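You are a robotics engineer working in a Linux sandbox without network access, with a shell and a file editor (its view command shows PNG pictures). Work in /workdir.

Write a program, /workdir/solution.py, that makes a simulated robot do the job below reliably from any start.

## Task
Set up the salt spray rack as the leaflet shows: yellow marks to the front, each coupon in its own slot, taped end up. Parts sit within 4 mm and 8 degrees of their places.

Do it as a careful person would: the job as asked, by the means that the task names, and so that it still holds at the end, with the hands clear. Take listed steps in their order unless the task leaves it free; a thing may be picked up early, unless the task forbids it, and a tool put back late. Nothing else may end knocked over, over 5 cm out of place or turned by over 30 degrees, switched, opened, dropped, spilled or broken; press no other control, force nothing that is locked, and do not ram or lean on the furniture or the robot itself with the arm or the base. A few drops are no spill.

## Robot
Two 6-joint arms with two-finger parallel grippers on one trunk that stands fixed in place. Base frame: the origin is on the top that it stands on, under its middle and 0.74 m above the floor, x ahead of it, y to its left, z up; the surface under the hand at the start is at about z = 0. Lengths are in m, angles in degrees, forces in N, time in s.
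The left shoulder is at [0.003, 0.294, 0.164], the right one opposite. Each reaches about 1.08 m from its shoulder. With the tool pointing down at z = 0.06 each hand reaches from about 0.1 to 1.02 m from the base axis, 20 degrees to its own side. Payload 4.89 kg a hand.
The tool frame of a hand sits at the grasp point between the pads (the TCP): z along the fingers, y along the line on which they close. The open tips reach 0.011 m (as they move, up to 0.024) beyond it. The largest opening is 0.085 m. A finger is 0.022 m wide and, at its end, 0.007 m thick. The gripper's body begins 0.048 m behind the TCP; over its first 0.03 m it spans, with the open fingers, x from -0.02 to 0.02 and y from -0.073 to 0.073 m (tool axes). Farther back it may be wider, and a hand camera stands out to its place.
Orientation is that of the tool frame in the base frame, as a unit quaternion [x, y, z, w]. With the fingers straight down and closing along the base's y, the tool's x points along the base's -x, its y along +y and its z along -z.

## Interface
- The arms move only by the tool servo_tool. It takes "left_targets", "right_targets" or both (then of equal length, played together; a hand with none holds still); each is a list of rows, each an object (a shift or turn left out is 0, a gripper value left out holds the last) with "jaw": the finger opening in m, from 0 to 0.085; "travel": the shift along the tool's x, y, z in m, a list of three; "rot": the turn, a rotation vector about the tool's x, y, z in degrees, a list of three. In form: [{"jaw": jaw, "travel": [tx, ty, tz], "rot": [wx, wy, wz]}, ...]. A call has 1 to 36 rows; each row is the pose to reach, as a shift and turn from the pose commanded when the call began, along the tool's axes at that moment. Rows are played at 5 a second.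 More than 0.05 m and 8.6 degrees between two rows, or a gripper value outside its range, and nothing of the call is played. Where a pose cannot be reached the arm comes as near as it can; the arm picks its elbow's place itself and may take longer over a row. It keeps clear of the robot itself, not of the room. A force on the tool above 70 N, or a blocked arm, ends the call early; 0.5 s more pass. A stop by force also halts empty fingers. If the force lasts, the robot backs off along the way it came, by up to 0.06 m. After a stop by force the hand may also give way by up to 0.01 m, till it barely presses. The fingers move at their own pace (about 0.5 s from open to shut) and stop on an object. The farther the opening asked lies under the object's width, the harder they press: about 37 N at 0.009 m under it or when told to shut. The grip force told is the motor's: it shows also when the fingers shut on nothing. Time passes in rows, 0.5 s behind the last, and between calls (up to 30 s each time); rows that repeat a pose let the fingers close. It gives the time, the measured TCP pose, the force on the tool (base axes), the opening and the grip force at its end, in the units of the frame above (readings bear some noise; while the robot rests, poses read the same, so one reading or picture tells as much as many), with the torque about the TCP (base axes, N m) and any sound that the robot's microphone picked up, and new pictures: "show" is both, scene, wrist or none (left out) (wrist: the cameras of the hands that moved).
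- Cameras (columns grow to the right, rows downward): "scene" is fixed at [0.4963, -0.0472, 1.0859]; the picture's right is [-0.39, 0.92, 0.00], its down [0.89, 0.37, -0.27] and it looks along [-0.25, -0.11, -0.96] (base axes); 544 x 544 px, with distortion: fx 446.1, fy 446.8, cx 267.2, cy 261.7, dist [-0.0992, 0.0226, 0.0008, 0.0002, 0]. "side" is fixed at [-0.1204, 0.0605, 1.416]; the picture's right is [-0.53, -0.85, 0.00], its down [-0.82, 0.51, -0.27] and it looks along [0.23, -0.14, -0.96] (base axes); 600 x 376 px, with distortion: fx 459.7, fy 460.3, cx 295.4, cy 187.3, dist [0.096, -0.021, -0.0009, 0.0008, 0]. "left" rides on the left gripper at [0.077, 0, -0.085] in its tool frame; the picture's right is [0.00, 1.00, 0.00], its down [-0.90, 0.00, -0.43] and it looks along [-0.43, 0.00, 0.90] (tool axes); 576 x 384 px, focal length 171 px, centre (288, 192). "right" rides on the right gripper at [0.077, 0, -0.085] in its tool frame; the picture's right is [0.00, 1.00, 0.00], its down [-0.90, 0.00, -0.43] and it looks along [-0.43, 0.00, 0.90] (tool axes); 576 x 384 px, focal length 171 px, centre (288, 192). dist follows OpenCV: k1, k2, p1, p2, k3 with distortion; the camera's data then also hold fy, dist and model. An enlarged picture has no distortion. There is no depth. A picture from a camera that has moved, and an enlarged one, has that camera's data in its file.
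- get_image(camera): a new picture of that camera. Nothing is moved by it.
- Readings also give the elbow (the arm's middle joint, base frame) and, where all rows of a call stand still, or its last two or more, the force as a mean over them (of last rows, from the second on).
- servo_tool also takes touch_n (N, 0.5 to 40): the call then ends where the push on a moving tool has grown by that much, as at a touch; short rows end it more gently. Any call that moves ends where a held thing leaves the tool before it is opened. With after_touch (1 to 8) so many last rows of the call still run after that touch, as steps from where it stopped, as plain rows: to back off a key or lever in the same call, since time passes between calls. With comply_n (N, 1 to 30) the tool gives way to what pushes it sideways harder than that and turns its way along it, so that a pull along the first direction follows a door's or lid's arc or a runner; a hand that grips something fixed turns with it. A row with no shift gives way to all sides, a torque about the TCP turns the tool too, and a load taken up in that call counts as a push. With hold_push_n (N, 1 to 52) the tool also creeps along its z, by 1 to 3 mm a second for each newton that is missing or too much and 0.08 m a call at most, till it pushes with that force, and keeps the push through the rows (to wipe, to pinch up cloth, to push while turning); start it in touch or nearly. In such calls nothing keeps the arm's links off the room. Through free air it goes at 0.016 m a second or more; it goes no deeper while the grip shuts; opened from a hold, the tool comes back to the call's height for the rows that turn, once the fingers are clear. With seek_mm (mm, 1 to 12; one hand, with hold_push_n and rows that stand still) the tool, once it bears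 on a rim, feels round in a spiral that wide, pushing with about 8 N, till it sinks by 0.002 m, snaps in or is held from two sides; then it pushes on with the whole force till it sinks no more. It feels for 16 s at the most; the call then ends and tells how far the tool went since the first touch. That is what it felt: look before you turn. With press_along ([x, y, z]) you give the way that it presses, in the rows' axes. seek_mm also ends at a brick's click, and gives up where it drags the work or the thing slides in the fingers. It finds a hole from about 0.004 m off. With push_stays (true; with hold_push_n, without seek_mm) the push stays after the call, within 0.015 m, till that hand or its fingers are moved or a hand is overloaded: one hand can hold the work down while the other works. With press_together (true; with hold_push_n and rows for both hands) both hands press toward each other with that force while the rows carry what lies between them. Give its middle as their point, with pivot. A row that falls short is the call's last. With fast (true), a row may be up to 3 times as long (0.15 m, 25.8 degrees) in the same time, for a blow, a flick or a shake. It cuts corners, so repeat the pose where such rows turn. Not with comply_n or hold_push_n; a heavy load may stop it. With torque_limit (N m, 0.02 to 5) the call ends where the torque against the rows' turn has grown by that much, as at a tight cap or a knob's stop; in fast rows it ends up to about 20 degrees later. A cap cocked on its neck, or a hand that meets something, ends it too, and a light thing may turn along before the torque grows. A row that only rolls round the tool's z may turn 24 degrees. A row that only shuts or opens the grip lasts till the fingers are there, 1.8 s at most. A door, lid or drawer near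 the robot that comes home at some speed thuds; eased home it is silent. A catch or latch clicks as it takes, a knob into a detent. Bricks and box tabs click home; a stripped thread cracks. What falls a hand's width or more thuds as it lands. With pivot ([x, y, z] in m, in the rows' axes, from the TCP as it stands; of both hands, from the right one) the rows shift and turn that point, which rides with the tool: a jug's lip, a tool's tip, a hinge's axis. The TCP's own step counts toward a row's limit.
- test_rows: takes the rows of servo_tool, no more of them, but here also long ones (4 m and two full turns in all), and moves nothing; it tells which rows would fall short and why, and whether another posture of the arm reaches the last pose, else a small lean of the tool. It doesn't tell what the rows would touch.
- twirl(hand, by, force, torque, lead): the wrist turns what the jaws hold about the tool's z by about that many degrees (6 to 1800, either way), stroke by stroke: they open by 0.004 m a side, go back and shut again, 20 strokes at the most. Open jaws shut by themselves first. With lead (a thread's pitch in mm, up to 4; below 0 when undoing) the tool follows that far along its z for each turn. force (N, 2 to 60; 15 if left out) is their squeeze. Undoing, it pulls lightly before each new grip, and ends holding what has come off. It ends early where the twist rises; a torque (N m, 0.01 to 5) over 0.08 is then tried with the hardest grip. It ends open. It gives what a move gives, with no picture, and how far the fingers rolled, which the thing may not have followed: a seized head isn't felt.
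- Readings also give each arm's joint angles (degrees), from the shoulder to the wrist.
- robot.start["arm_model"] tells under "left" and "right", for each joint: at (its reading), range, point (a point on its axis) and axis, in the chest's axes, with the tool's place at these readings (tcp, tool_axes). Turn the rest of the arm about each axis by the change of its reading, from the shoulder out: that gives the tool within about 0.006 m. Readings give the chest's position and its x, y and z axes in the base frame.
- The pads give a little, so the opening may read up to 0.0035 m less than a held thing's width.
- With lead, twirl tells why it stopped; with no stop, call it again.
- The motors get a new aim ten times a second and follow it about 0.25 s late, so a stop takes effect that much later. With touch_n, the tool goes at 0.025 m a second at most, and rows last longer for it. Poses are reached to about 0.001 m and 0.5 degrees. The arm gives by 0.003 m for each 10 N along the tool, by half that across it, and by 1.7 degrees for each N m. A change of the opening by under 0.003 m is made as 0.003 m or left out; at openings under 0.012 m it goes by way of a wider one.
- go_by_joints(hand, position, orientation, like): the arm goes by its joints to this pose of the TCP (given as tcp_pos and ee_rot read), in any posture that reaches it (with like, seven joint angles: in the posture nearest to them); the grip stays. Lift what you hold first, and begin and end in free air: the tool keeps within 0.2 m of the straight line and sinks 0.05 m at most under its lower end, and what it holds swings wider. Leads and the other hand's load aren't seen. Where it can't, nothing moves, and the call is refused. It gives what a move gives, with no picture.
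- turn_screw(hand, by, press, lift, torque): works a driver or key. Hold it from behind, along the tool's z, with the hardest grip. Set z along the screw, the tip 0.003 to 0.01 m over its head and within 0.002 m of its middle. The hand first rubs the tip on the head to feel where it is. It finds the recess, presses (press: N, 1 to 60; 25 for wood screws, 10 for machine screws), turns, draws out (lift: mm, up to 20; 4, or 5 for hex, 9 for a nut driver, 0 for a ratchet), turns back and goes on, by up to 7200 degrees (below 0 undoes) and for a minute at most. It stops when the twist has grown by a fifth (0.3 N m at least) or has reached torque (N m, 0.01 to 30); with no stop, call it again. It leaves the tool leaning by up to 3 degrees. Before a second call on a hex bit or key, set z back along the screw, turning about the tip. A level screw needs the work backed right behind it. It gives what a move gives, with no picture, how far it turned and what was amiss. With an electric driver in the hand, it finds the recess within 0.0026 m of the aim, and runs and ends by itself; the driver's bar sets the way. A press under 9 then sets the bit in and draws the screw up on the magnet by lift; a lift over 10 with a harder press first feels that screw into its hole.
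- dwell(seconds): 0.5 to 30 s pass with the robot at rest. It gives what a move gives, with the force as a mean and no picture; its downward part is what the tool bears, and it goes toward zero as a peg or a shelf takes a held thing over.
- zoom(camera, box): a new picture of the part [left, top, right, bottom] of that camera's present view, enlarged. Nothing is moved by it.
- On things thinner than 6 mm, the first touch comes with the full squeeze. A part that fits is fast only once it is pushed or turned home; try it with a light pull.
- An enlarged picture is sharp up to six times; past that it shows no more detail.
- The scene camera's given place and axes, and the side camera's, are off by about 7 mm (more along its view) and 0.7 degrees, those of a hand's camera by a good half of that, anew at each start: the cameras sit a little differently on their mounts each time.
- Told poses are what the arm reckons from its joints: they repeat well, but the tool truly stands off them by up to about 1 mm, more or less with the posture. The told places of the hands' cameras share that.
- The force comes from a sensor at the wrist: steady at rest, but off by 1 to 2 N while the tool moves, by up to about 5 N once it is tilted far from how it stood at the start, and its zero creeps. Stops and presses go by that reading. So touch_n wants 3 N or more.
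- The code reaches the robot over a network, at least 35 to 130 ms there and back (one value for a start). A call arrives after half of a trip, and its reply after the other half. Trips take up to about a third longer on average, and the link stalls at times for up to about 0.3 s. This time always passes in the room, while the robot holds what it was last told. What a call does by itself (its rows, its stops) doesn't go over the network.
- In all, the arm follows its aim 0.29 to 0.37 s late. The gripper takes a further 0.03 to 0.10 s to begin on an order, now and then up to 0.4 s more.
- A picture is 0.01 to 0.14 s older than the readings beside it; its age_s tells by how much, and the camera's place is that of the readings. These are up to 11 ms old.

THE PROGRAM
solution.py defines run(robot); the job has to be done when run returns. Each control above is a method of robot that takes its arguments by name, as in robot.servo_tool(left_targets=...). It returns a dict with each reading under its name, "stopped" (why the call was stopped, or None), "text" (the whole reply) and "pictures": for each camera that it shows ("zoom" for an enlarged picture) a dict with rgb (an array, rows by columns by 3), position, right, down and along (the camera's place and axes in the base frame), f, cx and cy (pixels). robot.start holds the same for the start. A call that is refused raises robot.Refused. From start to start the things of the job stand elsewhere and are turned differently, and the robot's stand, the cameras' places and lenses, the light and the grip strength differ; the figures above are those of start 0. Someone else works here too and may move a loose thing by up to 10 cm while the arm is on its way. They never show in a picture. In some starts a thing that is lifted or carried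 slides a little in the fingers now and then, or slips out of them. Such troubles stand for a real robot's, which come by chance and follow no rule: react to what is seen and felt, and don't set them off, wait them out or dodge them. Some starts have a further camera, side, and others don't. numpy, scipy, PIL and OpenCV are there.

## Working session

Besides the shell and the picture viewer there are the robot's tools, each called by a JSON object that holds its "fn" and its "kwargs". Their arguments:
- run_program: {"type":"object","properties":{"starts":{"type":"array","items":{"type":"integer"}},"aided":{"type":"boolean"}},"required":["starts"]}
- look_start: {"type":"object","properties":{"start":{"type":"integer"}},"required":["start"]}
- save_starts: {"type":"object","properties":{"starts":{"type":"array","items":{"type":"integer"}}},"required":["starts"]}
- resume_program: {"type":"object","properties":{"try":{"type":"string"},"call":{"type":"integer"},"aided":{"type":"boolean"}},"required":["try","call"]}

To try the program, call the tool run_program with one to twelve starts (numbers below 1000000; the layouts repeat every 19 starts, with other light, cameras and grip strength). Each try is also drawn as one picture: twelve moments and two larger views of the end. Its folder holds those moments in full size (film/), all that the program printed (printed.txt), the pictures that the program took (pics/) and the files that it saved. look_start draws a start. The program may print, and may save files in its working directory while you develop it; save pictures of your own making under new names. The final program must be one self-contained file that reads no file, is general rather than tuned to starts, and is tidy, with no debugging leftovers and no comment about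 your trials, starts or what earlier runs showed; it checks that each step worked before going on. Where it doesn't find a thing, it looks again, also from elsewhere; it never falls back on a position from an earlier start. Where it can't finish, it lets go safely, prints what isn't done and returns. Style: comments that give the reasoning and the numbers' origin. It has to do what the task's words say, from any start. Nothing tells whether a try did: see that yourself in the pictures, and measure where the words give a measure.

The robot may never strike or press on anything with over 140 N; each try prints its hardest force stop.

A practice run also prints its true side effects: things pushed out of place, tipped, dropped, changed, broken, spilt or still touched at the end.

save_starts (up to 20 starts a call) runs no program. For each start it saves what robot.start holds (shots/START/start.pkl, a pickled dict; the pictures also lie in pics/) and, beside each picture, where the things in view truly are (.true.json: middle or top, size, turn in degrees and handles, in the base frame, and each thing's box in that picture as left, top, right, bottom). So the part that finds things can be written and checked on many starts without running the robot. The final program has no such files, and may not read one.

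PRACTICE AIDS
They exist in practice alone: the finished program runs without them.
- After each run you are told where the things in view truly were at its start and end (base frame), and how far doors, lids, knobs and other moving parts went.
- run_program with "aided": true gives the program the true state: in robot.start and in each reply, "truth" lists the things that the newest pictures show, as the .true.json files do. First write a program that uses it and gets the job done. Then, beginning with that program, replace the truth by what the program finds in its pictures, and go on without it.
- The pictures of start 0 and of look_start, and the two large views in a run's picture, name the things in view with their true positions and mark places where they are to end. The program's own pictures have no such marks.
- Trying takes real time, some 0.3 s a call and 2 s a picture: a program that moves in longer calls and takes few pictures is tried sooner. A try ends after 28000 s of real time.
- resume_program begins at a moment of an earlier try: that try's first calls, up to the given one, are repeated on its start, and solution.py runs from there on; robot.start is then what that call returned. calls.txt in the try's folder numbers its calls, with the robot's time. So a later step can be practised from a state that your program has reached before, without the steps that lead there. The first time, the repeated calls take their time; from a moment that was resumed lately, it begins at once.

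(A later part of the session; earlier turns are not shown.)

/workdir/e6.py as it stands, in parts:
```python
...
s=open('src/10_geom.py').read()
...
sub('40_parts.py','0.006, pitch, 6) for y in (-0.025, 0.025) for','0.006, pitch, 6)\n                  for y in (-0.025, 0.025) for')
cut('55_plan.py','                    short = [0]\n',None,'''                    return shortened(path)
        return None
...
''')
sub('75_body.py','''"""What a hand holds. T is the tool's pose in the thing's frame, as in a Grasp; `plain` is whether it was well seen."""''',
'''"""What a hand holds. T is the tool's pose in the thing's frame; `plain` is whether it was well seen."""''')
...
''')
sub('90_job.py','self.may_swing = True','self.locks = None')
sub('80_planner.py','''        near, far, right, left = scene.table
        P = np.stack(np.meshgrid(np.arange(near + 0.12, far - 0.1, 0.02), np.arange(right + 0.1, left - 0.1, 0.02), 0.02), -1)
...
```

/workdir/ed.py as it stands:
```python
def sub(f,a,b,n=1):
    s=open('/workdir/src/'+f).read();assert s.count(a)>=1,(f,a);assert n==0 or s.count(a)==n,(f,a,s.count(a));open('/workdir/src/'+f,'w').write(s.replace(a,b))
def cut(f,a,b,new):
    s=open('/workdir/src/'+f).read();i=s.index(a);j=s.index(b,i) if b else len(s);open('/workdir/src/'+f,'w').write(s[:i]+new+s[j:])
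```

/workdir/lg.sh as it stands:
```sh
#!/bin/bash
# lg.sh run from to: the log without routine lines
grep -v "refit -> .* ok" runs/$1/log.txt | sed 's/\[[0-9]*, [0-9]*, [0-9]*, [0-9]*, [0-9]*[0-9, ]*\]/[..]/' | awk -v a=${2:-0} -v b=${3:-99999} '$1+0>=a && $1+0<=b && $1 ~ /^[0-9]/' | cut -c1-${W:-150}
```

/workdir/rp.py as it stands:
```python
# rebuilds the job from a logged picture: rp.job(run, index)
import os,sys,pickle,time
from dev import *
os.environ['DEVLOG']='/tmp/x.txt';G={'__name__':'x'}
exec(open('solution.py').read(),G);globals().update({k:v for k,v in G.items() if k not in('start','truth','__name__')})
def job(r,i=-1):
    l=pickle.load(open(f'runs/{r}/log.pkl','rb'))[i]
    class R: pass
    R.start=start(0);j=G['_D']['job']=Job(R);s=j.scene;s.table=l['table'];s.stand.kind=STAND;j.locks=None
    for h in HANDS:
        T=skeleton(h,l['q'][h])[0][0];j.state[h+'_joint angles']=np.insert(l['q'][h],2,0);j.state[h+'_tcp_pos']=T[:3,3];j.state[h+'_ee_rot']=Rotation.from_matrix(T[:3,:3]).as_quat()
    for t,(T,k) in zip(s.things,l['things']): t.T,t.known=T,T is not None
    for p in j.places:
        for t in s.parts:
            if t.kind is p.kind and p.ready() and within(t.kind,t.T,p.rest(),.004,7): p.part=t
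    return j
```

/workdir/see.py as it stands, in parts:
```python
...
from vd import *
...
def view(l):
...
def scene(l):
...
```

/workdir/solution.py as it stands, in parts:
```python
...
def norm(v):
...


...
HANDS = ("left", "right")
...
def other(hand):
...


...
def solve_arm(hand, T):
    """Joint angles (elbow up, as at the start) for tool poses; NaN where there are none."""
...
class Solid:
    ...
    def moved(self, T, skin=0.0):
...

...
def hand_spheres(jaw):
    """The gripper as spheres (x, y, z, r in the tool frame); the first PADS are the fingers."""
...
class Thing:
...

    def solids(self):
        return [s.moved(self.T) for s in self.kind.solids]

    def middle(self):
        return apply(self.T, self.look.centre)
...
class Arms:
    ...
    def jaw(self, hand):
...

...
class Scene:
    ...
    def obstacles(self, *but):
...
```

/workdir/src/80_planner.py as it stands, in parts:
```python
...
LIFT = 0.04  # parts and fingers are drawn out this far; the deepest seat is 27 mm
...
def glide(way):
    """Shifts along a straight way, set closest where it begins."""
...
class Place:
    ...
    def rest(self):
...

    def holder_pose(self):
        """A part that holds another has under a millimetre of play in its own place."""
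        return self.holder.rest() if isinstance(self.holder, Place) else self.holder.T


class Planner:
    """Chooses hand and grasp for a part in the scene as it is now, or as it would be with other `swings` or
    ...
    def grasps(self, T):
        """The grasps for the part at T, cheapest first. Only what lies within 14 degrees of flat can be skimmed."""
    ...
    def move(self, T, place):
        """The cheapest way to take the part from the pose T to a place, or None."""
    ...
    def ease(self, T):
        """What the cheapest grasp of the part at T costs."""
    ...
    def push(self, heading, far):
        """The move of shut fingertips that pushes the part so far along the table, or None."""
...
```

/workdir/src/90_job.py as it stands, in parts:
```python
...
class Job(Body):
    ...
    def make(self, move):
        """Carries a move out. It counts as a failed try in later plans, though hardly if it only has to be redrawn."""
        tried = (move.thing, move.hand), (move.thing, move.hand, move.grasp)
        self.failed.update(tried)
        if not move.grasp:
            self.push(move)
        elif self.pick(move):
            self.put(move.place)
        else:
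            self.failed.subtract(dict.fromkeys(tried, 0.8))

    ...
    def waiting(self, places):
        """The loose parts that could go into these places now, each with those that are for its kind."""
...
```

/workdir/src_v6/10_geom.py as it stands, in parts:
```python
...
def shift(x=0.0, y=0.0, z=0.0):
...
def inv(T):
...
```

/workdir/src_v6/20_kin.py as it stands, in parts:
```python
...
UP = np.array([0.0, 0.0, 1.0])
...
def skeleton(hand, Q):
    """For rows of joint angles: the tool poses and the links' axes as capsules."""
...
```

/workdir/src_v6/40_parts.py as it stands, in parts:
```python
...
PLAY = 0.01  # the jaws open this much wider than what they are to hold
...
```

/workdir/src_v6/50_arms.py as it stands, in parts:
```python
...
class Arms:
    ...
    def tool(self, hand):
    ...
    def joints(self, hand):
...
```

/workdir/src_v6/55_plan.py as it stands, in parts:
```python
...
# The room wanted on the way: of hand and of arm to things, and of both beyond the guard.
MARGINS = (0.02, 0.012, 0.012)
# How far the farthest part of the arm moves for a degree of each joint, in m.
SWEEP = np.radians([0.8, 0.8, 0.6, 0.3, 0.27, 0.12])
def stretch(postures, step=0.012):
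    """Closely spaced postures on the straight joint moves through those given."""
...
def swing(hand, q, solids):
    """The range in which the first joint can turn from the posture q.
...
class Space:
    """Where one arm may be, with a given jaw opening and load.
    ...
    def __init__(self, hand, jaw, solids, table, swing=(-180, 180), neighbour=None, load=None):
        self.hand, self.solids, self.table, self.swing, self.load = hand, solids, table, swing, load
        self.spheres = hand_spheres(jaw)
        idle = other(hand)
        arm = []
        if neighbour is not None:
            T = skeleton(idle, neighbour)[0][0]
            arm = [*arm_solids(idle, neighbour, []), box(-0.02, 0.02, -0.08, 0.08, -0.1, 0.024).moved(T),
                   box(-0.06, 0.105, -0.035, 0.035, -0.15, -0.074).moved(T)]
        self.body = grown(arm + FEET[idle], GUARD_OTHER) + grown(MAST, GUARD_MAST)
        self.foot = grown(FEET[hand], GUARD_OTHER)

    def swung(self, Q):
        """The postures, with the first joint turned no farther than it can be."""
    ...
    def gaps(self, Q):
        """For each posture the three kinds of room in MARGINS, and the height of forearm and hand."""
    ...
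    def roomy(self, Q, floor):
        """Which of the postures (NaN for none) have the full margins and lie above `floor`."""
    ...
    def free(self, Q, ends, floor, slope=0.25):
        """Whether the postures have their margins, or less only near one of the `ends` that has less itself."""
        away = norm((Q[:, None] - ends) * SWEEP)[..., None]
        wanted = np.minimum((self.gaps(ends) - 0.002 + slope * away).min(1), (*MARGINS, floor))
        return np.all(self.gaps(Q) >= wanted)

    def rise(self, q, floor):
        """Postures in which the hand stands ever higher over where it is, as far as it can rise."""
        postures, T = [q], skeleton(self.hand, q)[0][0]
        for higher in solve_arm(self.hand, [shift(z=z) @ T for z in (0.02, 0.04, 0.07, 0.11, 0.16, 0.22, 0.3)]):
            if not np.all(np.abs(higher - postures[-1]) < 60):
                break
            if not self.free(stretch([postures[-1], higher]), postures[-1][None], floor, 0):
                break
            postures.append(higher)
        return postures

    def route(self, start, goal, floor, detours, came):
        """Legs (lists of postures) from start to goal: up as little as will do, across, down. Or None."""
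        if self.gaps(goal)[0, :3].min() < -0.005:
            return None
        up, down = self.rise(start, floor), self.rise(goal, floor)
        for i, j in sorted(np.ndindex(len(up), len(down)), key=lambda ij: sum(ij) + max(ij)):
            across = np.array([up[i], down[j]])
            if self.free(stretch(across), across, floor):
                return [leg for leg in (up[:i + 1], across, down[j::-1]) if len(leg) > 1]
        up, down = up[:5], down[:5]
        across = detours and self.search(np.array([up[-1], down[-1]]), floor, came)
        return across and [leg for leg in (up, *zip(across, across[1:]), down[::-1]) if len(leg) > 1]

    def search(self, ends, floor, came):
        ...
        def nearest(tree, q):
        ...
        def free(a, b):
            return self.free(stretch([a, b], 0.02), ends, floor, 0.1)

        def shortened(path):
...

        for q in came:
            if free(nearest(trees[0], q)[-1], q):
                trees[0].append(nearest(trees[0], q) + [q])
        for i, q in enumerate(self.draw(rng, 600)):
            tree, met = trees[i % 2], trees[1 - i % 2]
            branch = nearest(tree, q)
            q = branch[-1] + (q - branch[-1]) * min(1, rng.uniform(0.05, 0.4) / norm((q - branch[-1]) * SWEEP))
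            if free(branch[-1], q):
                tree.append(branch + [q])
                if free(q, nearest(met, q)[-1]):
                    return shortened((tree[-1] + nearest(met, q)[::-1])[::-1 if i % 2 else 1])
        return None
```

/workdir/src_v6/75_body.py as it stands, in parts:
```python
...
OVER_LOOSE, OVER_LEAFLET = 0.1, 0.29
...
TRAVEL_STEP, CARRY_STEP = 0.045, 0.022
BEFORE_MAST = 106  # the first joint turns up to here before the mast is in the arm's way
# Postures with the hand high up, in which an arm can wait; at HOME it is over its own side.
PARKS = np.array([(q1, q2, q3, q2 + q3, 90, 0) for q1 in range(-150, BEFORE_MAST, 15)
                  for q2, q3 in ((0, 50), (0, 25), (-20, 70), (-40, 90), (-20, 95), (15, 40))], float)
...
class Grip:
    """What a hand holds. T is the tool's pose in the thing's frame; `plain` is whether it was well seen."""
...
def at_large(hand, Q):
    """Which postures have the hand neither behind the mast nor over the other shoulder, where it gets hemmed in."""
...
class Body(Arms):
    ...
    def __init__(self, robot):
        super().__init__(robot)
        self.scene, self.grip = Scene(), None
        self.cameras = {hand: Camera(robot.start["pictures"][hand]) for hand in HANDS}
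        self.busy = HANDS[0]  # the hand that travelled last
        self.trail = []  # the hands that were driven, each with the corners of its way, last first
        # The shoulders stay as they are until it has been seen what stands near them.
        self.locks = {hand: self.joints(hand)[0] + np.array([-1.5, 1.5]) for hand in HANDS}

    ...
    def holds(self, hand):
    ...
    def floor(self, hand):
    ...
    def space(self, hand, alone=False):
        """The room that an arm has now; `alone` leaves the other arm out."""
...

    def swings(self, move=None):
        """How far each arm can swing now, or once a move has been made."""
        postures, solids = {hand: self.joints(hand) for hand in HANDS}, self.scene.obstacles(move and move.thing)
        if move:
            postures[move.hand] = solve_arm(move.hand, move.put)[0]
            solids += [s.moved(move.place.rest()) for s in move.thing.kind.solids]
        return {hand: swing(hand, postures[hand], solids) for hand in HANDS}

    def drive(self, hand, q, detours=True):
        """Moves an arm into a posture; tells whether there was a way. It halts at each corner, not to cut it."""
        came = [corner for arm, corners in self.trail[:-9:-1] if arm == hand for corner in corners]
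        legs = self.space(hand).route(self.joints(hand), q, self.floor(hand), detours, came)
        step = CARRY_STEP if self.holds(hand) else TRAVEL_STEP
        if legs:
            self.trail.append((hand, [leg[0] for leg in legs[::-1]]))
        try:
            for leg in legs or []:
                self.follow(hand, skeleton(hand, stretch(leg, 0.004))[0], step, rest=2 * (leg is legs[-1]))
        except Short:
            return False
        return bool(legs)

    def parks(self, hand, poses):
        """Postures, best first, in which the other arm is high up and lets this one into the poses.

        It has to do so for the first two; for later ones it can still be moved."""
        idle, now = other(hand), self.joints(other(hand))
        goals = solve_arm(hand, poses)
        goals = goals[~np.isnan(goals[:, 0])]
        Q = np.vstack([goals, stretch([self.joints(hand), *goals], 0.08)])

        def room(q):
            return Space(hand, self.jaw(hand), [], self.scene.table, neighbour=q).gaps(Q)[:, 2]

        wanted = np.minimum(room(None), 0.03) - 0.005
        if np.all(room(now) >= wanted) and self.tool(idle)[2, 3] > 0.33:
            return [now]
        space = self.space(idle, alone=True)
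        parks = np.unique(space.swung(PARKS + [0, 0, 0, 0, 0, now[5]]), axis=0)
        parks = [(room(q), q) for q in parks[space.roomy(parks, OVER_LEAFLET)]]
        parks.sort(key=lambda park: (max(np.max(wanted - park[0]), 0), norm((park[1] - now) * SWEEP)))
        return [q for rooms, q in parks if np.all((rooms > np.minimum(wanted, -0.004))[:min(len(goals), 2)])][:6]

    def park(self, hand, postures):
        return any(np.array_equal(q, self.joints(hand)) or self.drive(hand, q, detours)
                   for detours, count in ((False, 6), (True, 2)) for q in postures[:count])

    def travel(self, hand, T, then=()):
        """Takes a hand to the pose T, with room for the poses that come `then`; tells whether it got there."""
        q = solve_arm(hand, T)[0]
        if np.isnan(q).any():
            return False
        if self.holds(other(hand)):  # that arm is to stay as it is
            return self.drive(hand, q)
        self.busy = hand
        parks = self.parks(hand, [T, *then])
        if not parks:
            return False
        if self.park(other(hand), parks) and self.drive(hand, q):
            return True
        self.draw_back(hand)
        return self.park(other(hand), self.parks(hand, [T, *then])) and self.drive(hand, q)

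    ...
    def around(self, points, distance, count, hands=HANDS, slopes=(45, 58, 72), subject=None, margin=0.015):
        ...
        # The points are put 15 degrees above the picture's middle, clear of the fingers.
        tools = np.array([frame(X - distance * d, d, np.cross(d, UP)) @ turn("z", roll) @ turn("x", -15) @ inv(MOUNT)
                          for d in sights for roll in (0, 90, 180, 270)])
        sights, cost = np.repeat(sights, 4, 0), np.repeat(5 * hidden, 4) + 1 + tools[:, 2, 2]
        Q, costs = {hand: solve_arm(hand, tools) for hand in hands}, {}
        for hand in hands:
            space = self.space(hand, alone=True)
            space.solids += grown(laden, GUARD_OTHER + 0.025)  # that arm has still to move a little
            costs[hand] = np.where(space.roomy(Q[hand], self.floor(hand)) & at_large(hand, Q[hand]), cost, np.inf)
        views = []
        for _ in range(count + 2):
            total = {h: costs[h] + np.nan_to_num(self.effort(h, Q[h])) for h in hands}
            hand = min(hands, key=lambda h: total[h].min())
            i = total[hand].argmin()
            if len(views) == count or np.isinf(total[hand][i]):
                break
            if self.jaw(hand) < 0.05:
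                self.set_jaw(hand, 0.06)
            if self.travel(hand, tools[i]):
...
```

```bash
cd /workdir && export OMP_NUM_THREADS=1; cat > /tmp/e.py <<'E'
from ed import *
sub('55_plan.py','''        """Whether the postures have their margins, or less only near one of the `ends` that has less itself."""''',
'''        """Which postures have their margins, or less only near one of the `ends` that has less itself."""''')
sub('55_plan.py','return np.all(self.gaps(Q) >= wanted)','return np.all(self.gaps(Q) >= wanted, 1)')
sub('55_plan.py','postures[-1][None], floor, 0):','postures[-1][None], floor, 0).all():')
sub('55_plan.py','if self.free(stretch(across), across, floor):','if self.free(stretch(across), across, floor).all():')
sub('55_plan.py','return self.free(stretch([a, b], 0.02), ends, floor, 0.1)','return self.free(stretch([a, b], 0.02), ends, floor, 0.1).all()')
sub('55_plan.py','''            if free(branch[-1], q):
                tree.append(branch + [q])
                if free(q, nearest(met, q)[-1]):
                    return shortened((tree[-1] + nearest(met, q)[::-1])[::-1 if i % 2 else 1])
''','''            Q = stretch([branch[-1], q], 0.02)
            Q = Q[np.logical_and.accumulate(self.free(Q, ends, floor, 0.1))]
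            if len(Q) > 1:
                tree.append(branch + [Q[-1]])
                if free(Q[-1], nearest(met, Q[-1])[-1]):
                    return shortened((tree[-1] + nearest(met, Q[-1])[::-1])[::-1 if i % 2 else 1])
''')
E
python3 /tmp/e.py; ./mk.sh devtail.py; cat > t1.py <<'E'
from rp import *
j=job('026_start3808',60);s=j.scene
t=[t for t in s.parts if t.name=='purple'][0];t.known=False
j.state['right_gripper_width']=.05
j.grip=Grip('right',t,.05,inv(t.T)@j.tool('right'))
sp=j.space('right');q=j.joints('right')
H=np.array([0,-20,70,50,90,-106.])
R=np.random.default_rng
for k in range(6):
    np.random.default_rng=lambda s=0:R(k)
    t0=time.time();r=sp.route(q,H,0,True,[]);print(r and [np.array(l[-1]).round() for l in r],time.time()-t0)
E
python3 t1.py
```

```text
2499 solution.py
None 5.052720308303833
None 5.206627607345581
None 5.6345813274383545
None 5.631295680999756
None 5.31928014755249
None 5.820754051208496
```

```bash
cd /workdir && export OMP_NUM_THREADS=1; cat > t1.py <<'E'
from rp import *
j=job('026_start3808',60);s=j.scene
t=[t for t in s.parts if t.name=='purple'][0];t.known=False
j.state['right_gripper_width']=.05
T=t.T;t.T=shift(z=-.04)@T
sp=j.space('right');q=j.joints('right');t.T=T
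H=np.array([0,-20,70,50,90,-106.])
r=sp.route(H,q,.1,True,[]);print([np.array(l).round() for l in r])
j.grip=Grip('right',t,.05,inv(t.T)@j.tool('right'));s2=j.space('right')
Q=stretch([c for l in r for c in l][::-1],.03)[:22];print(np.column_stack([Q,sp.gaps(Q)*1e3,s2.gaps(Q)*1e3,skeleton('right',Q)[0][:,:3,3]*1e3]).round())
E
python3 t1.py
```

```text
[array([[   0.,  -20.,   70.,   50.,   90., -106.],
       [  -0.,  -18.,   65.,   47.,   90., -106.],
       [  -0.,  -16.,   60.,   44.,   90., -106.],
       [  -0.,  -12.,   51.,   39.,   90., -106.],
       [  -0.,   -6.,   36.,   30.,   90., -106.]]), array([[  -0.,   -6.,   36.,   30.,   90., -106.],
       [  45.,   56.,   27.,   83.,   89.,  -82.]]), array([[ 45.,  56.,  27.,  83.,  89., -82.],
       [ 65.,  63.,  26.,  88.,  90., -99.]]), array([[  65.,   63.,   26.,   88.,   90.,  -99.],
       [  70.,   64.,   23.,   86.,   90., -106.]]), array([[  70.,   64.,   23.,   86.,   90., -106.],
       [  70.,   64.,   26.,   89.,   90., -106.]])]
[[  70.   64.   26.   89.   90. -106.   12.   50.    7.   89.   22.   50.    7.   89.  229.  446.  110.]
 [  70.   64.   24.   88.   90. -106.   21.   50.    8.   99.   31.   50.    8.   99.  229.  446.  120.]
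 [  70.   64.   23.   86.   90. -106.   31.   50.    7.  109.   31.   50.    7.  109.  229.  446.  130.]
 [  70.   64.   23.   86.   90. -106.   31.   50.    7.  109.   31.   50.    7.  109.  229.  446.  130.]
 [  68.   64.   24.   87.   90. -104.   35.   50.   13.  106.   30.   50.   13.  106.  257.  438.  127.]
 [  66.   63.   25.   87.   90. -102.   24.   50.   19.  103.    0.   50.   19.  103.  285.  430.  125.]
 [  65.   63.   26.   88.   90.  -99.   27.   50.   25.  100.   11.   50.   25.  100.  313.  420.  122.]
 [  65.   63.   26.   88.   90.  -99.   27.   50.   25.  100.   11.   50.   25.  100.  313.  420.  122.]
 [  63.   62.   26.   87.   90.  -97.   50.   50.   20.  109.   39.   50.   20.  109.  340.  409.  131.]
 [  61.   62.   26.   87.   90.  -96.   50.   50.   17.  119.   50.   50.   17.  119.  366.  398.  140.]
 [  59.   61.   26.   86.   90.  -94.   50.   50.   22.  128.   50.   50.   22.  128.  392.  385.  149.]
 [  57.   60.   26.   86.   90.  -92.   50.   50.   25.  137.   50.   50.   25.  137.  418.  372.  158.]
 [  55.   59.   26.   85.   89.  -91.   50.   50.   25.  146.   50.   50.   25.  146.  442.  358.  168.]
 [  53.   59.   26.   85.   89.  -89.   50.   50.   25.  155.   50.   50.   25.  155.  467.  342.  177.]
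 [  51.   58.   27.   85.   89.  -87.   50.   50.   25.  164.   50.   50.   25.  164.  490.  326.  186.]
 [  49.   57.   27.   84.   89.  -86.   50.   50.   25.  173.   40.   50.   25.  173.  513.  310.  195.]
 [  47.   56.   27.   84.   89.  -84.   39.   50.   25.  182.   25.   50.   25.  182.  535.  292.  204.]
 [  45.   56.   27.   83.   89.  -82.   25.   50.   25.  191.   12.   50.   25.  191.  556.  274.  213.]
 [  45.   56.   27.   83.   89.  -82.   25.   50.   25.  191.   12.   50.   25.  191.  556.  274.  213.]
 [  44.   54.   27.   82.   89.  -83.   29.   50.   25.  211.   15.   50.   25.  211.  565.  257.  232.]
 [  43.   52.   28.   80.   89.  -83.   32.   50.   25.  230.   18.   50.   25.  230.  573.  240.  252.]
 [  41.   51.   28.   79.   89.  -84.   37.   50.   25.  249.   23.   50.   25.  249.  580.  223.  271.]]
```

```bash
cd /workdir && export OMP_NUM_THREADS=1; cat > /tmp/e.py <<'E'
from ed import *
sub('55_plan.py','''        self.spheres = hand_spheres(jaw)
        idle''','''        self.spheres, self.margins = hand_spheres(jaw), MARGINS
        idle''')
sub('55_plan.py','.min(1), (*MARGINS, floor))','.min(1), (*self.margins, floor))')
sub('55_plan.py','''MARGINS = (0.02, 0.012, 0.012)
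''','''# A load, which moves slowly, makes do with less if it has no other way.
MARGINS, TIGHT_MARGINS = (0.02, 0.012, 0.012), (0.007, 0.007, 0.005)
''')
sub('75_body.py','''        legs = self.space(hand).route(self.joints(hand), q, self.floor(hand), detours, came)
''','''        space = self.space(hand)
        legs = space.route(self.joints(hand), q, self.floor(hand), detours, came)
        if not legs and self.holds(hand):
            space.margins = TIGHT_MARGINS
            legs = space.route(self.joints(hand), q, self.floor(hand), detours, came)
''')
sub('75_body.py','''BEFORE_MAST = 106  # the first joint turns up to here before the mast is in the arm's way
''','''# At these angles of the first joint an arm faces the middle of the table, and has the mast in its way.
INWARD, BEFORE_MAST = 45, 106
''')
sub('75_body.py','''        self.trail = []''','''        self.coming = []  # the solids of the part that is being moved, as it is going to stand
        self.trail = []''')
cut('75_body.py','    def swings(','    def drive(','''    def swings(self, move=None):
        """How far each arm can swing now, or once a move has been made while the other arm waits inward."""
        postures, solids = {hand: self.joints(hand) for hand in HANDS}, self.scene.obstacles(move and move.thing)
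        if move:
            postures[other(move.hand)][0] = np.clip(INWARD, *self.space(other(move.hand)).swing)
            postures[move.hand] = solve_arm(move.hand, move.put)[0]
            solids += move.place.solids()
        return {hand: swing(hand, postures[hand], solids) for hand in HANDS}

''')
cut('75_body.py','    def parks(','    def park(','''    def parks(self, hand, poses):
        """Postures, best first, in which the other arm is high up and lets this one into the poses.

        It has to do so for the first two; for later ones it can still be moved. It had better not wait
        on the far side of where a part is going to bar its shoulder."""
        idle, now = other(hand), self.joints(other(hand))
        goals = solve_arm(hand, poses)
        goals = goals[~np.isnan(goals[:, 0])]
        Q = np.vstack([goals, stretch([self.joints(hand), *goals], 0.08)])
        bar = swing(idle, np.array([INWARD, *now[1:]]), self.scene.obstacles() + self.coming)[0]

        def room(q):
            return Space(hand, self.jaw(hand), [], self.scene.table, neighbour=q).gaps(Q)[:, 2]

        wanted, parks = np.minimum(room(None), 0.03) - 0.005, [now] * bool(self.tool(idle)[2, 3] > 0.33)
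        if parks and np.all(room(now) >= wanted) and now[0] > bar:
            return parks
        space = self.space(idle, alone=True)
        others = np.unique(space.swung(PARKS + [0, 0, 0, 0, 0, now[5]]), axis=0)
        parks = [(room(q), q) for q in [*parks, *others[space.roomy(others, OVER_LEAFLET)]]]
        parks.sort(key=lambda p: (max(np.max(wanted - p[0]), 0), p[1][0] < bar, norm((p[1] - now) * SWEEP)))
        return [q for rooms, q in parks if np.all((rooms > np.minimum(wanted, -0.004))[:min(len(goals), 2)])][:6]

''')
sub('75_body.py','''        if not parks:
            return False
''','''        if not parks and not self.holds(hand):  # a load may be what bars the other shoulder
            return False
''')
sub('80_planner.py','''    def holder_pose(self):''','''    def solids(self):
        return [s.moved(self.rest()) for s in self.kind.solids]

    def holder_pose(self):''')
sub('90_job.py','''        self.failed.update(tried)
        if not move.grasp''','''        self.failed.update(tried)
        self.coming = move.place.solids()
        if not move.grasp''')
E
python3 /tmp/e.py; ./mk.sh devtail.py; python3 fake.py 8:1001 8:1002 8:1003 17:1002 | cut -c1-250
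sed 's/and now\[0\] > bar//; s/p\[1\]\[0\] < bar, //' solution.py > /tmp/s.py; cp /tmp/s.py solution.py;  python3 fake.py 8:1001 8:1002 | cut -c1-250; ./mk.sh devtail.py
```

```text
2513 solution.py
8 1002 16s 470 q-93  nr2 {} []
8 1001 20s 473 q-99 blac:r5.9F nick:r6.5F nr10 {} ['True', 'True']
8 1003 18s 487 q-93  nr2 {} []
17 1002 35s 549 q-98 blac:l10.4D blac:r7.1F nick:r8.9F bras:r6.5F nr8 {} ['False', 'True', 'False']
8 1002 18s 470 q-93  nr2 {} []
8 1001 208s 773 q-99 blac:r5.9F blac:r6.4F nick:r6.5F blac:r8.7F blac:r11.2F blac:r14.8F blac:r19.3F blac:l12.7D blac:l13.2D blac:l15.1D blac:l17.6D blac:l21.7D blac:r25.5F nr39 {'Trouble: there is no way to carry the purple.': 1, 'Trouble: there is 
2513 solution.py
```

```bash
cd /workdir && export OMP_NUM_THREADS=1; cat > /tmp/e.py <<'E'
from ed import *
sub('75_body.py','''    def drive(self''','''    def bar(self, hand):
        """The angle of the first joint behind which an arm would be shut in by the coming part, or by another."""
        return swing(hand, np.array([INWARD, *self.joints(hand)[1:]]), self.scene.obstacles() + self.coming)[0]

    def drive(self''')
sub('75_body.py','''        It has to do so for the first two; for later ones it can still be moved. It had better not wait
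        on the far side of where a part is going to bar its shoulder."""
        idle, now = other(hand), self.joints(other(hand))
''','''        It has to do so for the first two; for later ones it can still be moved."""
        idle, now, bar = other(hand), self.joints(other(hand)), self.bar(other(hand))
''')
sub('75_body.py','''        bar = swing(idle, np.array([INWARD, *now[1:]]), self.scene.obstacles() + self.coming)[0]
''','')
sub('75_body.py','''            costs[hand] = np.where(space.roomy(Q[hand], self.floor(hand)) & at_large(hand, Q[hand]), cost, np.inf)
''','''            costs[hand] = np.where(space.roomy(Q[hand], self.floor(hand)) & at_large(hand, Q[hand]), cost, np.inf)
            costs[hand] += 5 * (Q[hand][:, 0] < self.bar(hand)) * bool(self.grip)
''')
E
python3 /tmp/e.py; ./mk.sh devtail.py; cp solution.py /tmp/s1.py; (python3 fake.py $(for s in $(seq 1004 1015); do for i in 8 14 17 9 2 16 13 1 0 7; do echo $i:$s; done; done) > o1.txt 2>&1 &) ; sleep 5; python3 see.py 026_start3817 71 72 73 74 75 76
```

```text
2516 solution.py
```

View /workdir/v/a.png

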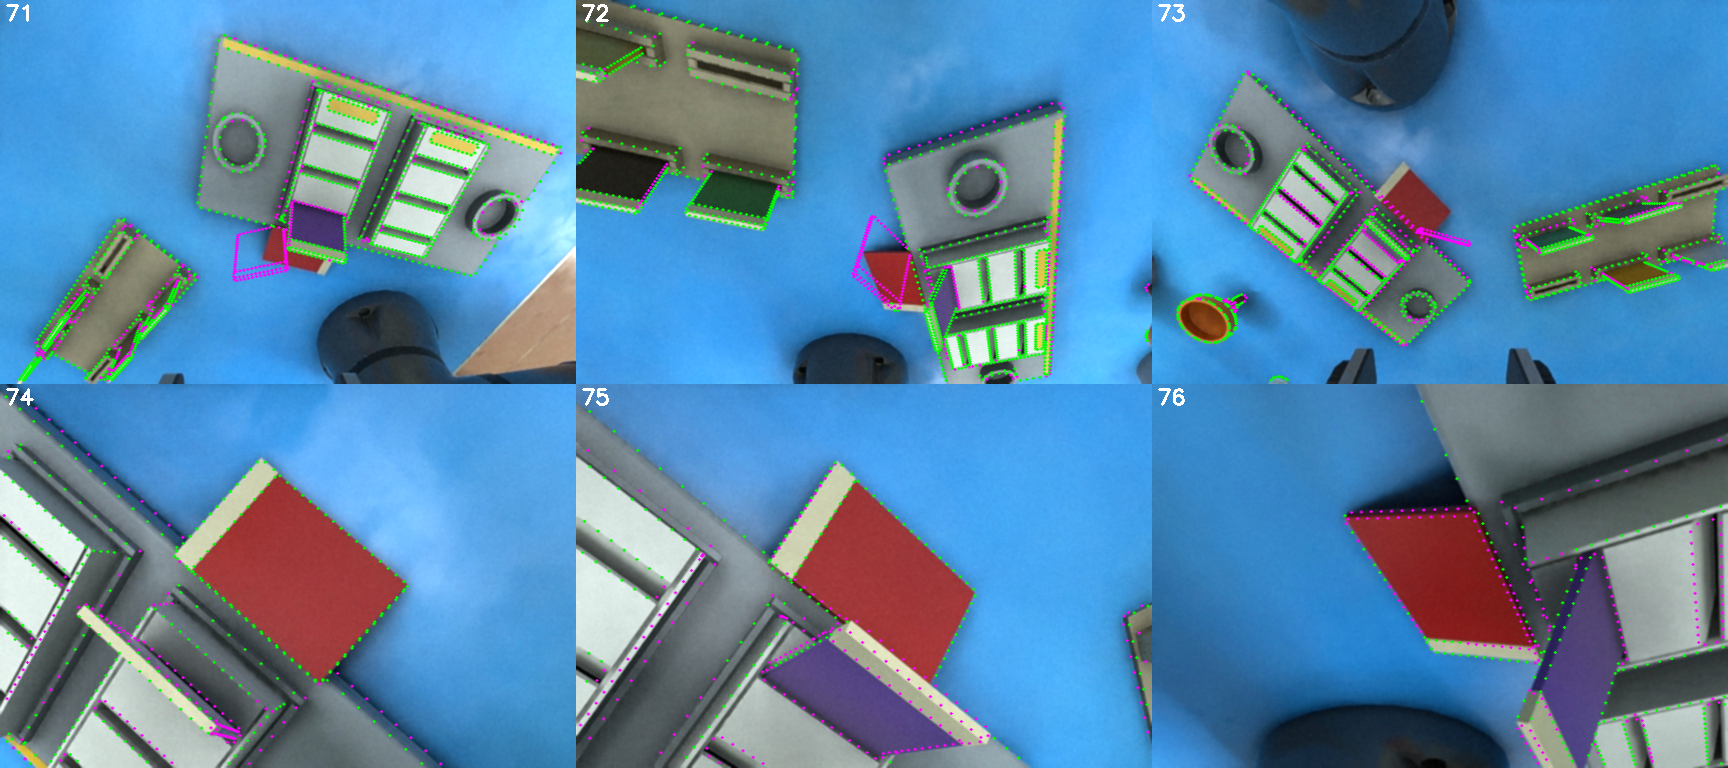

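```bash
cd /workdir && export OMP_NUM_THREADS=1; W=150 ./lg.sh 026_start3817 560 700 | grep -v "find ->\|NO ROUTE" | head -20; cat > t1.py <<'E'
from rp import *
j=job('026_start3817',78);print(j.swings())
t,own=j.waiting(j.steps[1])[0];P=Planner(j,t,j.failed);print(t.name,t.T.round(3),P.ease(t.T))
R=[]
for g in P.grasps(t.T):
  for h in HANDS:
    tools=t.T@t.kind.alike@g.T;tools=tools[tools[:,2,2]<-.25]
    if not len(tools): continue
    sp=Space(h,g.width+PLAY,P.solids,j.scene.table,P.swings[h]);r=sp.room(tools[:,None]@glide(-LIFT*UP))
    for x,T in zip(r,tools): R.append((min(x[0]-.0012,x[1]+.008),h,t.kind.grasps.index(g),g.width,round(g.cost,1),x*1e3,T[:3,2].round(2)))
R.sort(key=lambda r:-r[0]);[print(*r[1:]) for r in R[:14]]
for hd in range(0,360,30):
    print(hd,[(lambda m:m and (m.hand,round(m.cost,1),round(P.ease(m.place.T),1)))(P.push(hd,f)) for f in (.03,.06,.09)])
E
python3 t1.py
```

```text
 571.4   inspect -> True [203, 334, 11] tilt 90 yaw -85 ERR [ 0.2 -0.3 -0.2] true tilt 90 yaw 95 
 571.4  search -> True [203, 334, 11] tilt 90 yaw -85 ERR [ 0.2 -0.3 -0.2] true tilt 90 yaw 95 [3s]
 571.4  detour -> red None 
 571.4  inspect red
 592.2  inspect -> True [204, 334, 11] tilt 90 yaw -85 ERR [ 0.5 -0.  -0.2] true tilt 90 yaw 95 
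 592.2  shove -> SHOVE red None [3s]
 592.2  TROUBLE there is no red that can be taken
 592.2  recover call 273
 601.1  search red call 275
 615.1   inspect red
 633.7   inspect -> True [203, 334, 11] tilt 90 yaw -85 ERR [ 0.4 -0.1 -0.1] true tilt 90 yaw 95 
 633.7  search -> True [203, 334, 11] tilt 90 yaw -85 ERR [ 0.4 -0.1 -0.1] true tilt 90 yaw 95 [3s]
 633.7  detour -> red None 
 633.7  inspect red
 654.5  inspect -> True [203, 334, 10] tilt 90 yaw -85 ERR [ 0.4  0.  -0.9] true tilt 90 yaw 95 
 654.5  shove -> SHOVE red None [4s]
 654.5  TROUBLE there is no red that can be taken
 654.5  recover call 297
 664.1  search red call 299
 677.5   inspect red
{'left': (np.float64(-31.299999999999997), np.float64(298.7)), 'right': (np.float64(-294.0), np.float64(384.0))}
red [[ 0.1 -0.  -1.   0.2]
 [-0.9  0.4 -0.1  0.3]
 [ 0.4  0.9 -0.   0. ]
 [ 0.   0.   0.   1. ]] inf
right 315 0.075 9.5 [-0.3  3.1] [ 0.  -0.1 -1. ]
right 300 0.075 9.5 [-0.3  3.1] [ 0.  -0.1 -1. ]
right 289 0.075 9.5 [ 7.6 -9.7] [ 0.  -0.1 -1. ]
right 274 0.075 9.5 [ 9.7 -9.7] [ 0.  -0.1 -1. ]
right 325 0.075 10.0 [  3.5 -11.5] [-0.   0.1 -1. ]
right 318 0.075 11.0 [-5. 25.] [-0.1  0.6 -0.8]
left 318 0.075 11.0 [-5.  15.5] [-0.1  0.6 -0.8]
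right 273 0.075 10.0 [-5.1  3.1] [-0.   0.1 -1. ]
right 290 0.075 10.0 [-5.1  3.1] [-0.   0.1 -1. ]
left 210 0.05 13.0 [-6.2 12.6] [-0.5 -0.4 -0.8]
left 199 0.05 13.0 [-6.2 25. ] [-0.5 -0.4 -0.8]
left 297 0.075 11.0 [-8.7 25. ] [-0.1  0.6 -0.8]
right 297 0.075 11.0 [-8.7 25. ] [-0.1  0.6 -0.8]
right 342 0.075 10.0 [ -9.1 -11.5] [-0.   0.1 -1. ]
0 [None, None, None]
30 [None, None, None]
60 [None, None, None]
90 [None, None, None]
120 [None, None, None]
150 [None, None, None]
180 [None, None, None]
210 [None, None, None]
240 [None, None, None]
270 [('left', np.float64(0.5), inf), ('right', np.float64(0.7), inf), None]
300 [None, None, None]
330 [None, None, None]
```

```bash
cd /workdir && export OMP_NUM_THREADS=1; W=190 ./lg.sh 026_start3811 740 892 | grep -v "NO ROUTE\|held" | head -40; cat src/65_search.py; cat src/33_paints.py
```

```text
 745.5  INJECT drop black [281, 53, 95] tilt 18 yaw -124 ERR [-0.5  0.3  0.3] true tilt 18 yaw 56
 746.7  TROUBLE injected
 746.7  recover call 387
 750.9  search black call 389
 764.4   find -> black False 0.12 [109, 110, 111]  
 862.6   find -> black True 0.16 [..] [511, -160, 64] tilt 59 yaw 137 ERR [ 223.5 -199.6   22.8] true tilt 84 yaw 33 [6s]
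 862.6   inspect black
 890.1    GONE ['black'] [128, 129, 130]
 890.1    find -> black True 0.18 [128, 129, 130] [527, -115, 77] tilt 47 yaw 74 ERR [ 240.1 -154.9   36.2] true tilt 84 yaw 33 
 890.1    refit -> black FAILED 0.15 [128, 129, 130] [527, -115, 77] tilt 47 yaw -106 ERR [ 240.1 -154.9   36.2] true tilt 84 yaw 33 
 890.1   inspect -> False [527, -115, 77] tilt 47 yaw -106 ERR [ 240.1 -154.9   36.2] true tilt 84 yaw 33 [2s]
 890.1   find -> black False 0.17 [..]  [6s]
 890.1  search -> False [281, 53, 38] tilt 18 yaw -124 ERR [-5.5 13.3 -2.7] true tilt 84 yaw 33 [18s]
 890.1  pick nickel left cost 0.9 g8 w50 lean 0/20  call 457


# ------------------------------------------------------------------ finding things
TABLE = PAINT_NAMES.index("table")


def table_extent(views):
    """The blue top's near, far, right and left edge. Walls stand on the last three."""
    x, y = np.meshgrid(np.arange(-0.4, 1.1, 0.005), np.arange(-1.2, 1.2, 0.005), indexing="ij")
    blue = seen = 0
    for view in views:
        uv = view.project(np.stack([x, y, 0 * x], -1))
        clear = view.shows(uv) & view.at(view.unblocked, uv)
        seen, blue = seen + clear, blue + clear * (view.likeness(TABLE, uv) > 0.5)
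    top = cv2.morphologyEx((blue > 0.4 * seen).astype(np.uint8), cv2.MORPH_OPEN, np.ones((5, 5)))
    # A row or column belongs to the table if 15 cm of it are blue.
    rows, columns = x[top.sum(1) >= 30, 0], y[0, top.sum(0) >= 30]
    if not (len(rows) and len(columns)):
        raise Trouble("the table top is not in view")
    # Whatever is hidden, it reaches at least round the feet of mast and arms.
    return np.array([min(rows.min(), -0.05), rows.max(), min(columns.min(), -0.52), max(columns.max(), 0.52)])


class Clues:
    """Where a view has colours of `look` that neither the table nor a known thing accounts for."""

    def __init__(self, view, look, known, table):
        self.view, self.look = view, look
        code = view.code[::2, ::2]
        top = np.stack(np.meshgrid(np.linspace(*table[:2], 30), np.linspace(*table[2:], 30), 0), -1).reshape(-1, 3)
        usable = view.unblocked[::2, ::2] & view.cover(top[apply(inv(view.T), top)[:, 2] > 0.02])
        new = 1 - LIKENESS[TABLE, code]
        for thing in known:
            if not view.shows(view.project(apply(thing.T, thing.look.spot))).any():
                continue
            if thing.kind is LEAFLET:  # its drawings show every part
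                usable &= ~view.cover(apply(thing.T, [*thing.look.corners, (-0.21, 0.097, 0), (0.21, 0.097, 0)]))
                continue
            for block in thing.look.blocks:
                inside = view.cover(apply(thing.T, np.vstack([block.low, block.top])))
                new[inside] *= 1 - LIKENESS[PAINT_NAMES.index(block.paint), code[inside]]
        # A pixel speaks for the thing if it has its colour and is new, and against it if it has not.
        paints, self.layer = np.unique(look.spot_paint, return_inverse=True)
        like = np.array([LIKENESS[paint, code] for paint in paints])
        self.maps = np.pad(usable * (like * (new - 0.15) - 0.45 * (1 - like)), ((0, 0), (1, 1), (1, 1)))
        lens = np.array([[view.f, 0, view.centre[0] + 3], [0, view.f, view.centre[1] + 3], [0, 0, 2]])
        self.onto_maps = lens @ inv(view.T)[:3]

    def gain(self, T, spots):
        """The clues that the thing would cover in each of the poses T, judged by its first so many points."""
        P, N = self.look.spot[:spots], self.look.spot_normal[:spots]
        onto_maps = (self.onto_maps @ T).astype(np.float32).transpose(1, 0, 2)
        u, v, w = onto_maps @ np.insert(P, 3, 1, 1).T.astype(np.float32)
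        w = np.maximum(w, 0.1)
        u, v = ((a / w).clip(0, n - 1).astype(np.int32) for a, n in zip((u, v), self.maps.shape[:0:-1]))
        eye = np.einsum("ki,kij->kj", self.view.T[:3, 3] - T[:, :3, 3], T[:, :3, :3])
        area = np.maximum(eye @ N.T - np.sum(P * N, 1), 0).astype(np.float32) / (w * w * w)
        return np.mean(area * self.maps[self.layer[:spots], v, u], 1)


def turns(vectors):
    T = np.tile(np.eye(4), (len(vectors), 1, 1))
    T[:, :3, :3] = Rotation.from_rotvec(vectors).as_matrix()
    return T


def candidates(look, clues, area, lie, rng):
    """Poses whose colours suit the clues, with their gains, best first; `lie` is how it lies, or None for anyhow.

    Random poses all over `area` are sifted with ever more points of the thing,
    and the best of them climb on by random steps."""
    def best(T, spots, n):
        # No one patch of the table gets more than a fifth of the places: it may only look alike.
        T = T[np.argsort(-sum(c.gain(T, spots) for c in clues))[:10 * n]]
        patches = np.floor((T[:, :2, :3] @ look.centre + T[:, :2, 3]) / (2 * look.size)) @ (1, 1000)
        rank = np.zeros(len(T))
        for patch in set(patches):
            rank[patches == patch] = np.arange(np.sum(patches == patch))
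        return T[rank < n / 5][:n]

    def lowest(T):
        return np.min(T[:, 2, :3] @ look.corners[::1 + len(look.corners) // 50].T + T[:, 2, 3:], 1)

    near, far, right, left = area
    anyhow = lie is None
    n = int(np.clip((far - near) * (left - right) * (3e5 if anyhow else 4e4), 3000, 1.5e5))
    T = turns(rng.uniform(0, 2 * np.pi, (n, 1)) * UP) @ (turns(rng.normal(size=(n, 3)) * 1.5) if anyhow else lie)
    T[:, 2, 3] += rng.exponential(0.012, n) * anyhow - lowest(T)
    T[:, :2, 3] = rng.uniform((near, right), (far, left), (n, 2)) - T[:, :2, :3] @ look.centre
    T = best(best(T, 24, 2000), 120, 60 if anyhow else 30)
    free = np.array([1] * 6 if anyhow else [1, 1, 0, 0, 0, 1])
    for size in np.geomspace(0.5, 0.03, 14 if anyhow else 9):
        step = rng.normal(size=(len(T) * 24, 6)) * free * size * rng.uniform(0.2, 1, (len(T) * 24, 1))
        step[::24] = 0
        step[1::24], step[2::24], step[3::24] = np.pi * np.eye(6)[3:] * free  # end for end
        tried = np.repeat(T, 24, 0) @ shift(*look.centre)
        middles = tried[:, :3, 3] + step[:, :3] * look.size * 0.6
        tried = turns(step[:, 3:]) @ tried
        tried[:, :3, 3] = middles - tried[:, :3, :3] @ look.centre
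        tried[:, 2, 3] -= np.minimum(lowest(tried), 0)
        gain = sum(c.gain(tried, 200) for c in clues).reshape(-1, 24)
        order = np.argsort(-gain.max(1))[:max(30, int(0.85 * len(T)))]
        T, gain = tried.reshape(-1, 24, 4, 4)[order, gain.argmax(1)[order]], gain.max(1)[order]
    return zip(gain, T)


# ------------------------------------------------------------------ colours
# A colour is log(red / green), log(blue / green) and log(brightness) after white balance.
# Each paint is a few clusters (middle, spread) measured in pictures: its own colour,
# and that of faces which mirror the blue table or have their light from it.
PAINTS = {
    "table": [((-0.76, 0.34, 4.7), (0.11, 0.045, 0.3)), ((-0.53, 0.29, 4.95), (0.07, 0.035, 0.2))],
    "grey": [((-0.07, 0.03, 4.6), (0.045, 0.04, 0.35))],
    "white": [((-0.04, -0.02, 5.0), (0.045, 0.04, 0.25)), ((-0.2, 0.11, 4.6), (0.06, 0.05, 0.25))],
    "shade": [((-0.05, -0.03, 4.2), (0.045, 0.04, 0.45)), ((-0.18, 0.07, 4.1), (0.05, 0.04, 0.3))],
    "beige": [((0.03, -0.17, 4.5), (0.045, 0.05, 0.38))],
    "tape": [((-0.01, -0.15, 4.9), (0.045, 0.045, 0.25)), ((-0.07, -0.08, 4.65), (0.05, 0.045, 0.2)),
             ((-0.17, -0.02, 4.3), (0.06, 0.05, 0.17)), ((-0.06, -0.14, 3.9), (0.045, 0.03, 0.2))],
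    "yellow": [((0.12, -0.8, 4.75), (0.06, 0.2, 0.22)), ((-0.07, -0.6, 4.3), (0.06, 0.15, 0.2))],
    "orange": [((0.63, -0.83, 3.95), (0.1, 0.18, 0.36)), ((0.35, -0.3, 4.3), (0.09, 0.12, 0.3))],
    "cap": [((0.73, -0.18, 4.0), (0.14, 0.09, 0.36))],
    "clear": [((-0.42, 0.24, 4.83), (0.08, 0.045, 0.2)), ((-0.2, 0.11, 4.83), (0.08, 0.05, 0.25))],
    "red": [((0.7, -0.1, 3.95), (0.15, 0.12, 0.3))],
    "purple": [((0.16, 0.6, 4.1), (0.08, 0.13, 0.3))],
    "black": [((-0.27, 0.19, 3.6), (0.1, 0.07, 0.2)), ((-0.04, -0.04, 3.6), (0.06, 0.08, 0.2)),
              ((-0.65, 0.32, 3.4), (0.1, 0.06, 0.17))],
    "nickel": [((-0.3, 0.19, 4.5), (0.1, 0.06, 0.2)), ((-0.02, -0.07, 4.6), (0.05, 0.06, 0.25)),
               ((-0.62, 0.32, 4.45), (0.07, 0.03, 0.07))],
    "brass": [((0.21, -0.95, 4.15), (0.06, 0.2, 0.3)), ((-0.1, -0.54, 4.05), (0.09, 0.08, 0.22)),
              ((-0.42, -0.6, 4.1), (0.08, 0.06, 0.2))],
    "green": [((-0.66, -0.23, 3.95), (0.17, 0.09, 0.3))],
}
FINISHES = ("red", "purple", "black", "nickel", "brass", "green")
PAINTS["finish"] = [cluster for paint in FINISHES for cluster in PAINTS[paint]]
PAINT_NAMES = list(PAINTS)


def colour(rgb):
    v = np.log(rgb + 10.0)
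    return np.stack([v[..., 0] - v[..., 1], v[..., 2] - v[..., 1], v.mean(-1)], -1)


def likeness_table():
    """For each paint, how well each of 64^3 colours goes with it (1 to 0; a half at 3 spreads)."""
    c = colour(np.stack(np.meshgrid(*[np.arange(64) * 4 + 2.0] * 3, indexing="ij"), -1).reshape(-1, 3))
    off = [np.min([norm((c - mean) / spread) for mean, spread in paint], 0) for paint in PAINTS.values()]
    return (1 / (1 + (np.array(off) / 3) ** 6)).astype(np.float32)


LIKENESS = likeness_table()
```

```bash
cd /workdir && export OMP_NUM_THREADS=1; python3 see.py 026_start3811 109r 110r 111r 109 110 111; cat o1.txt | cut -c1-200
```

```text
14 1004 21s 664 q-18 nick:r6.5F blac:r8.6F nr0 {} ['True', 'False']
8 1004 22s 511 q-92  nr24 {'Trouble: there is no way to the funnel.': 1} []
9 1004 21s 538 q8 blac:l13.9 nr0 {} []
```

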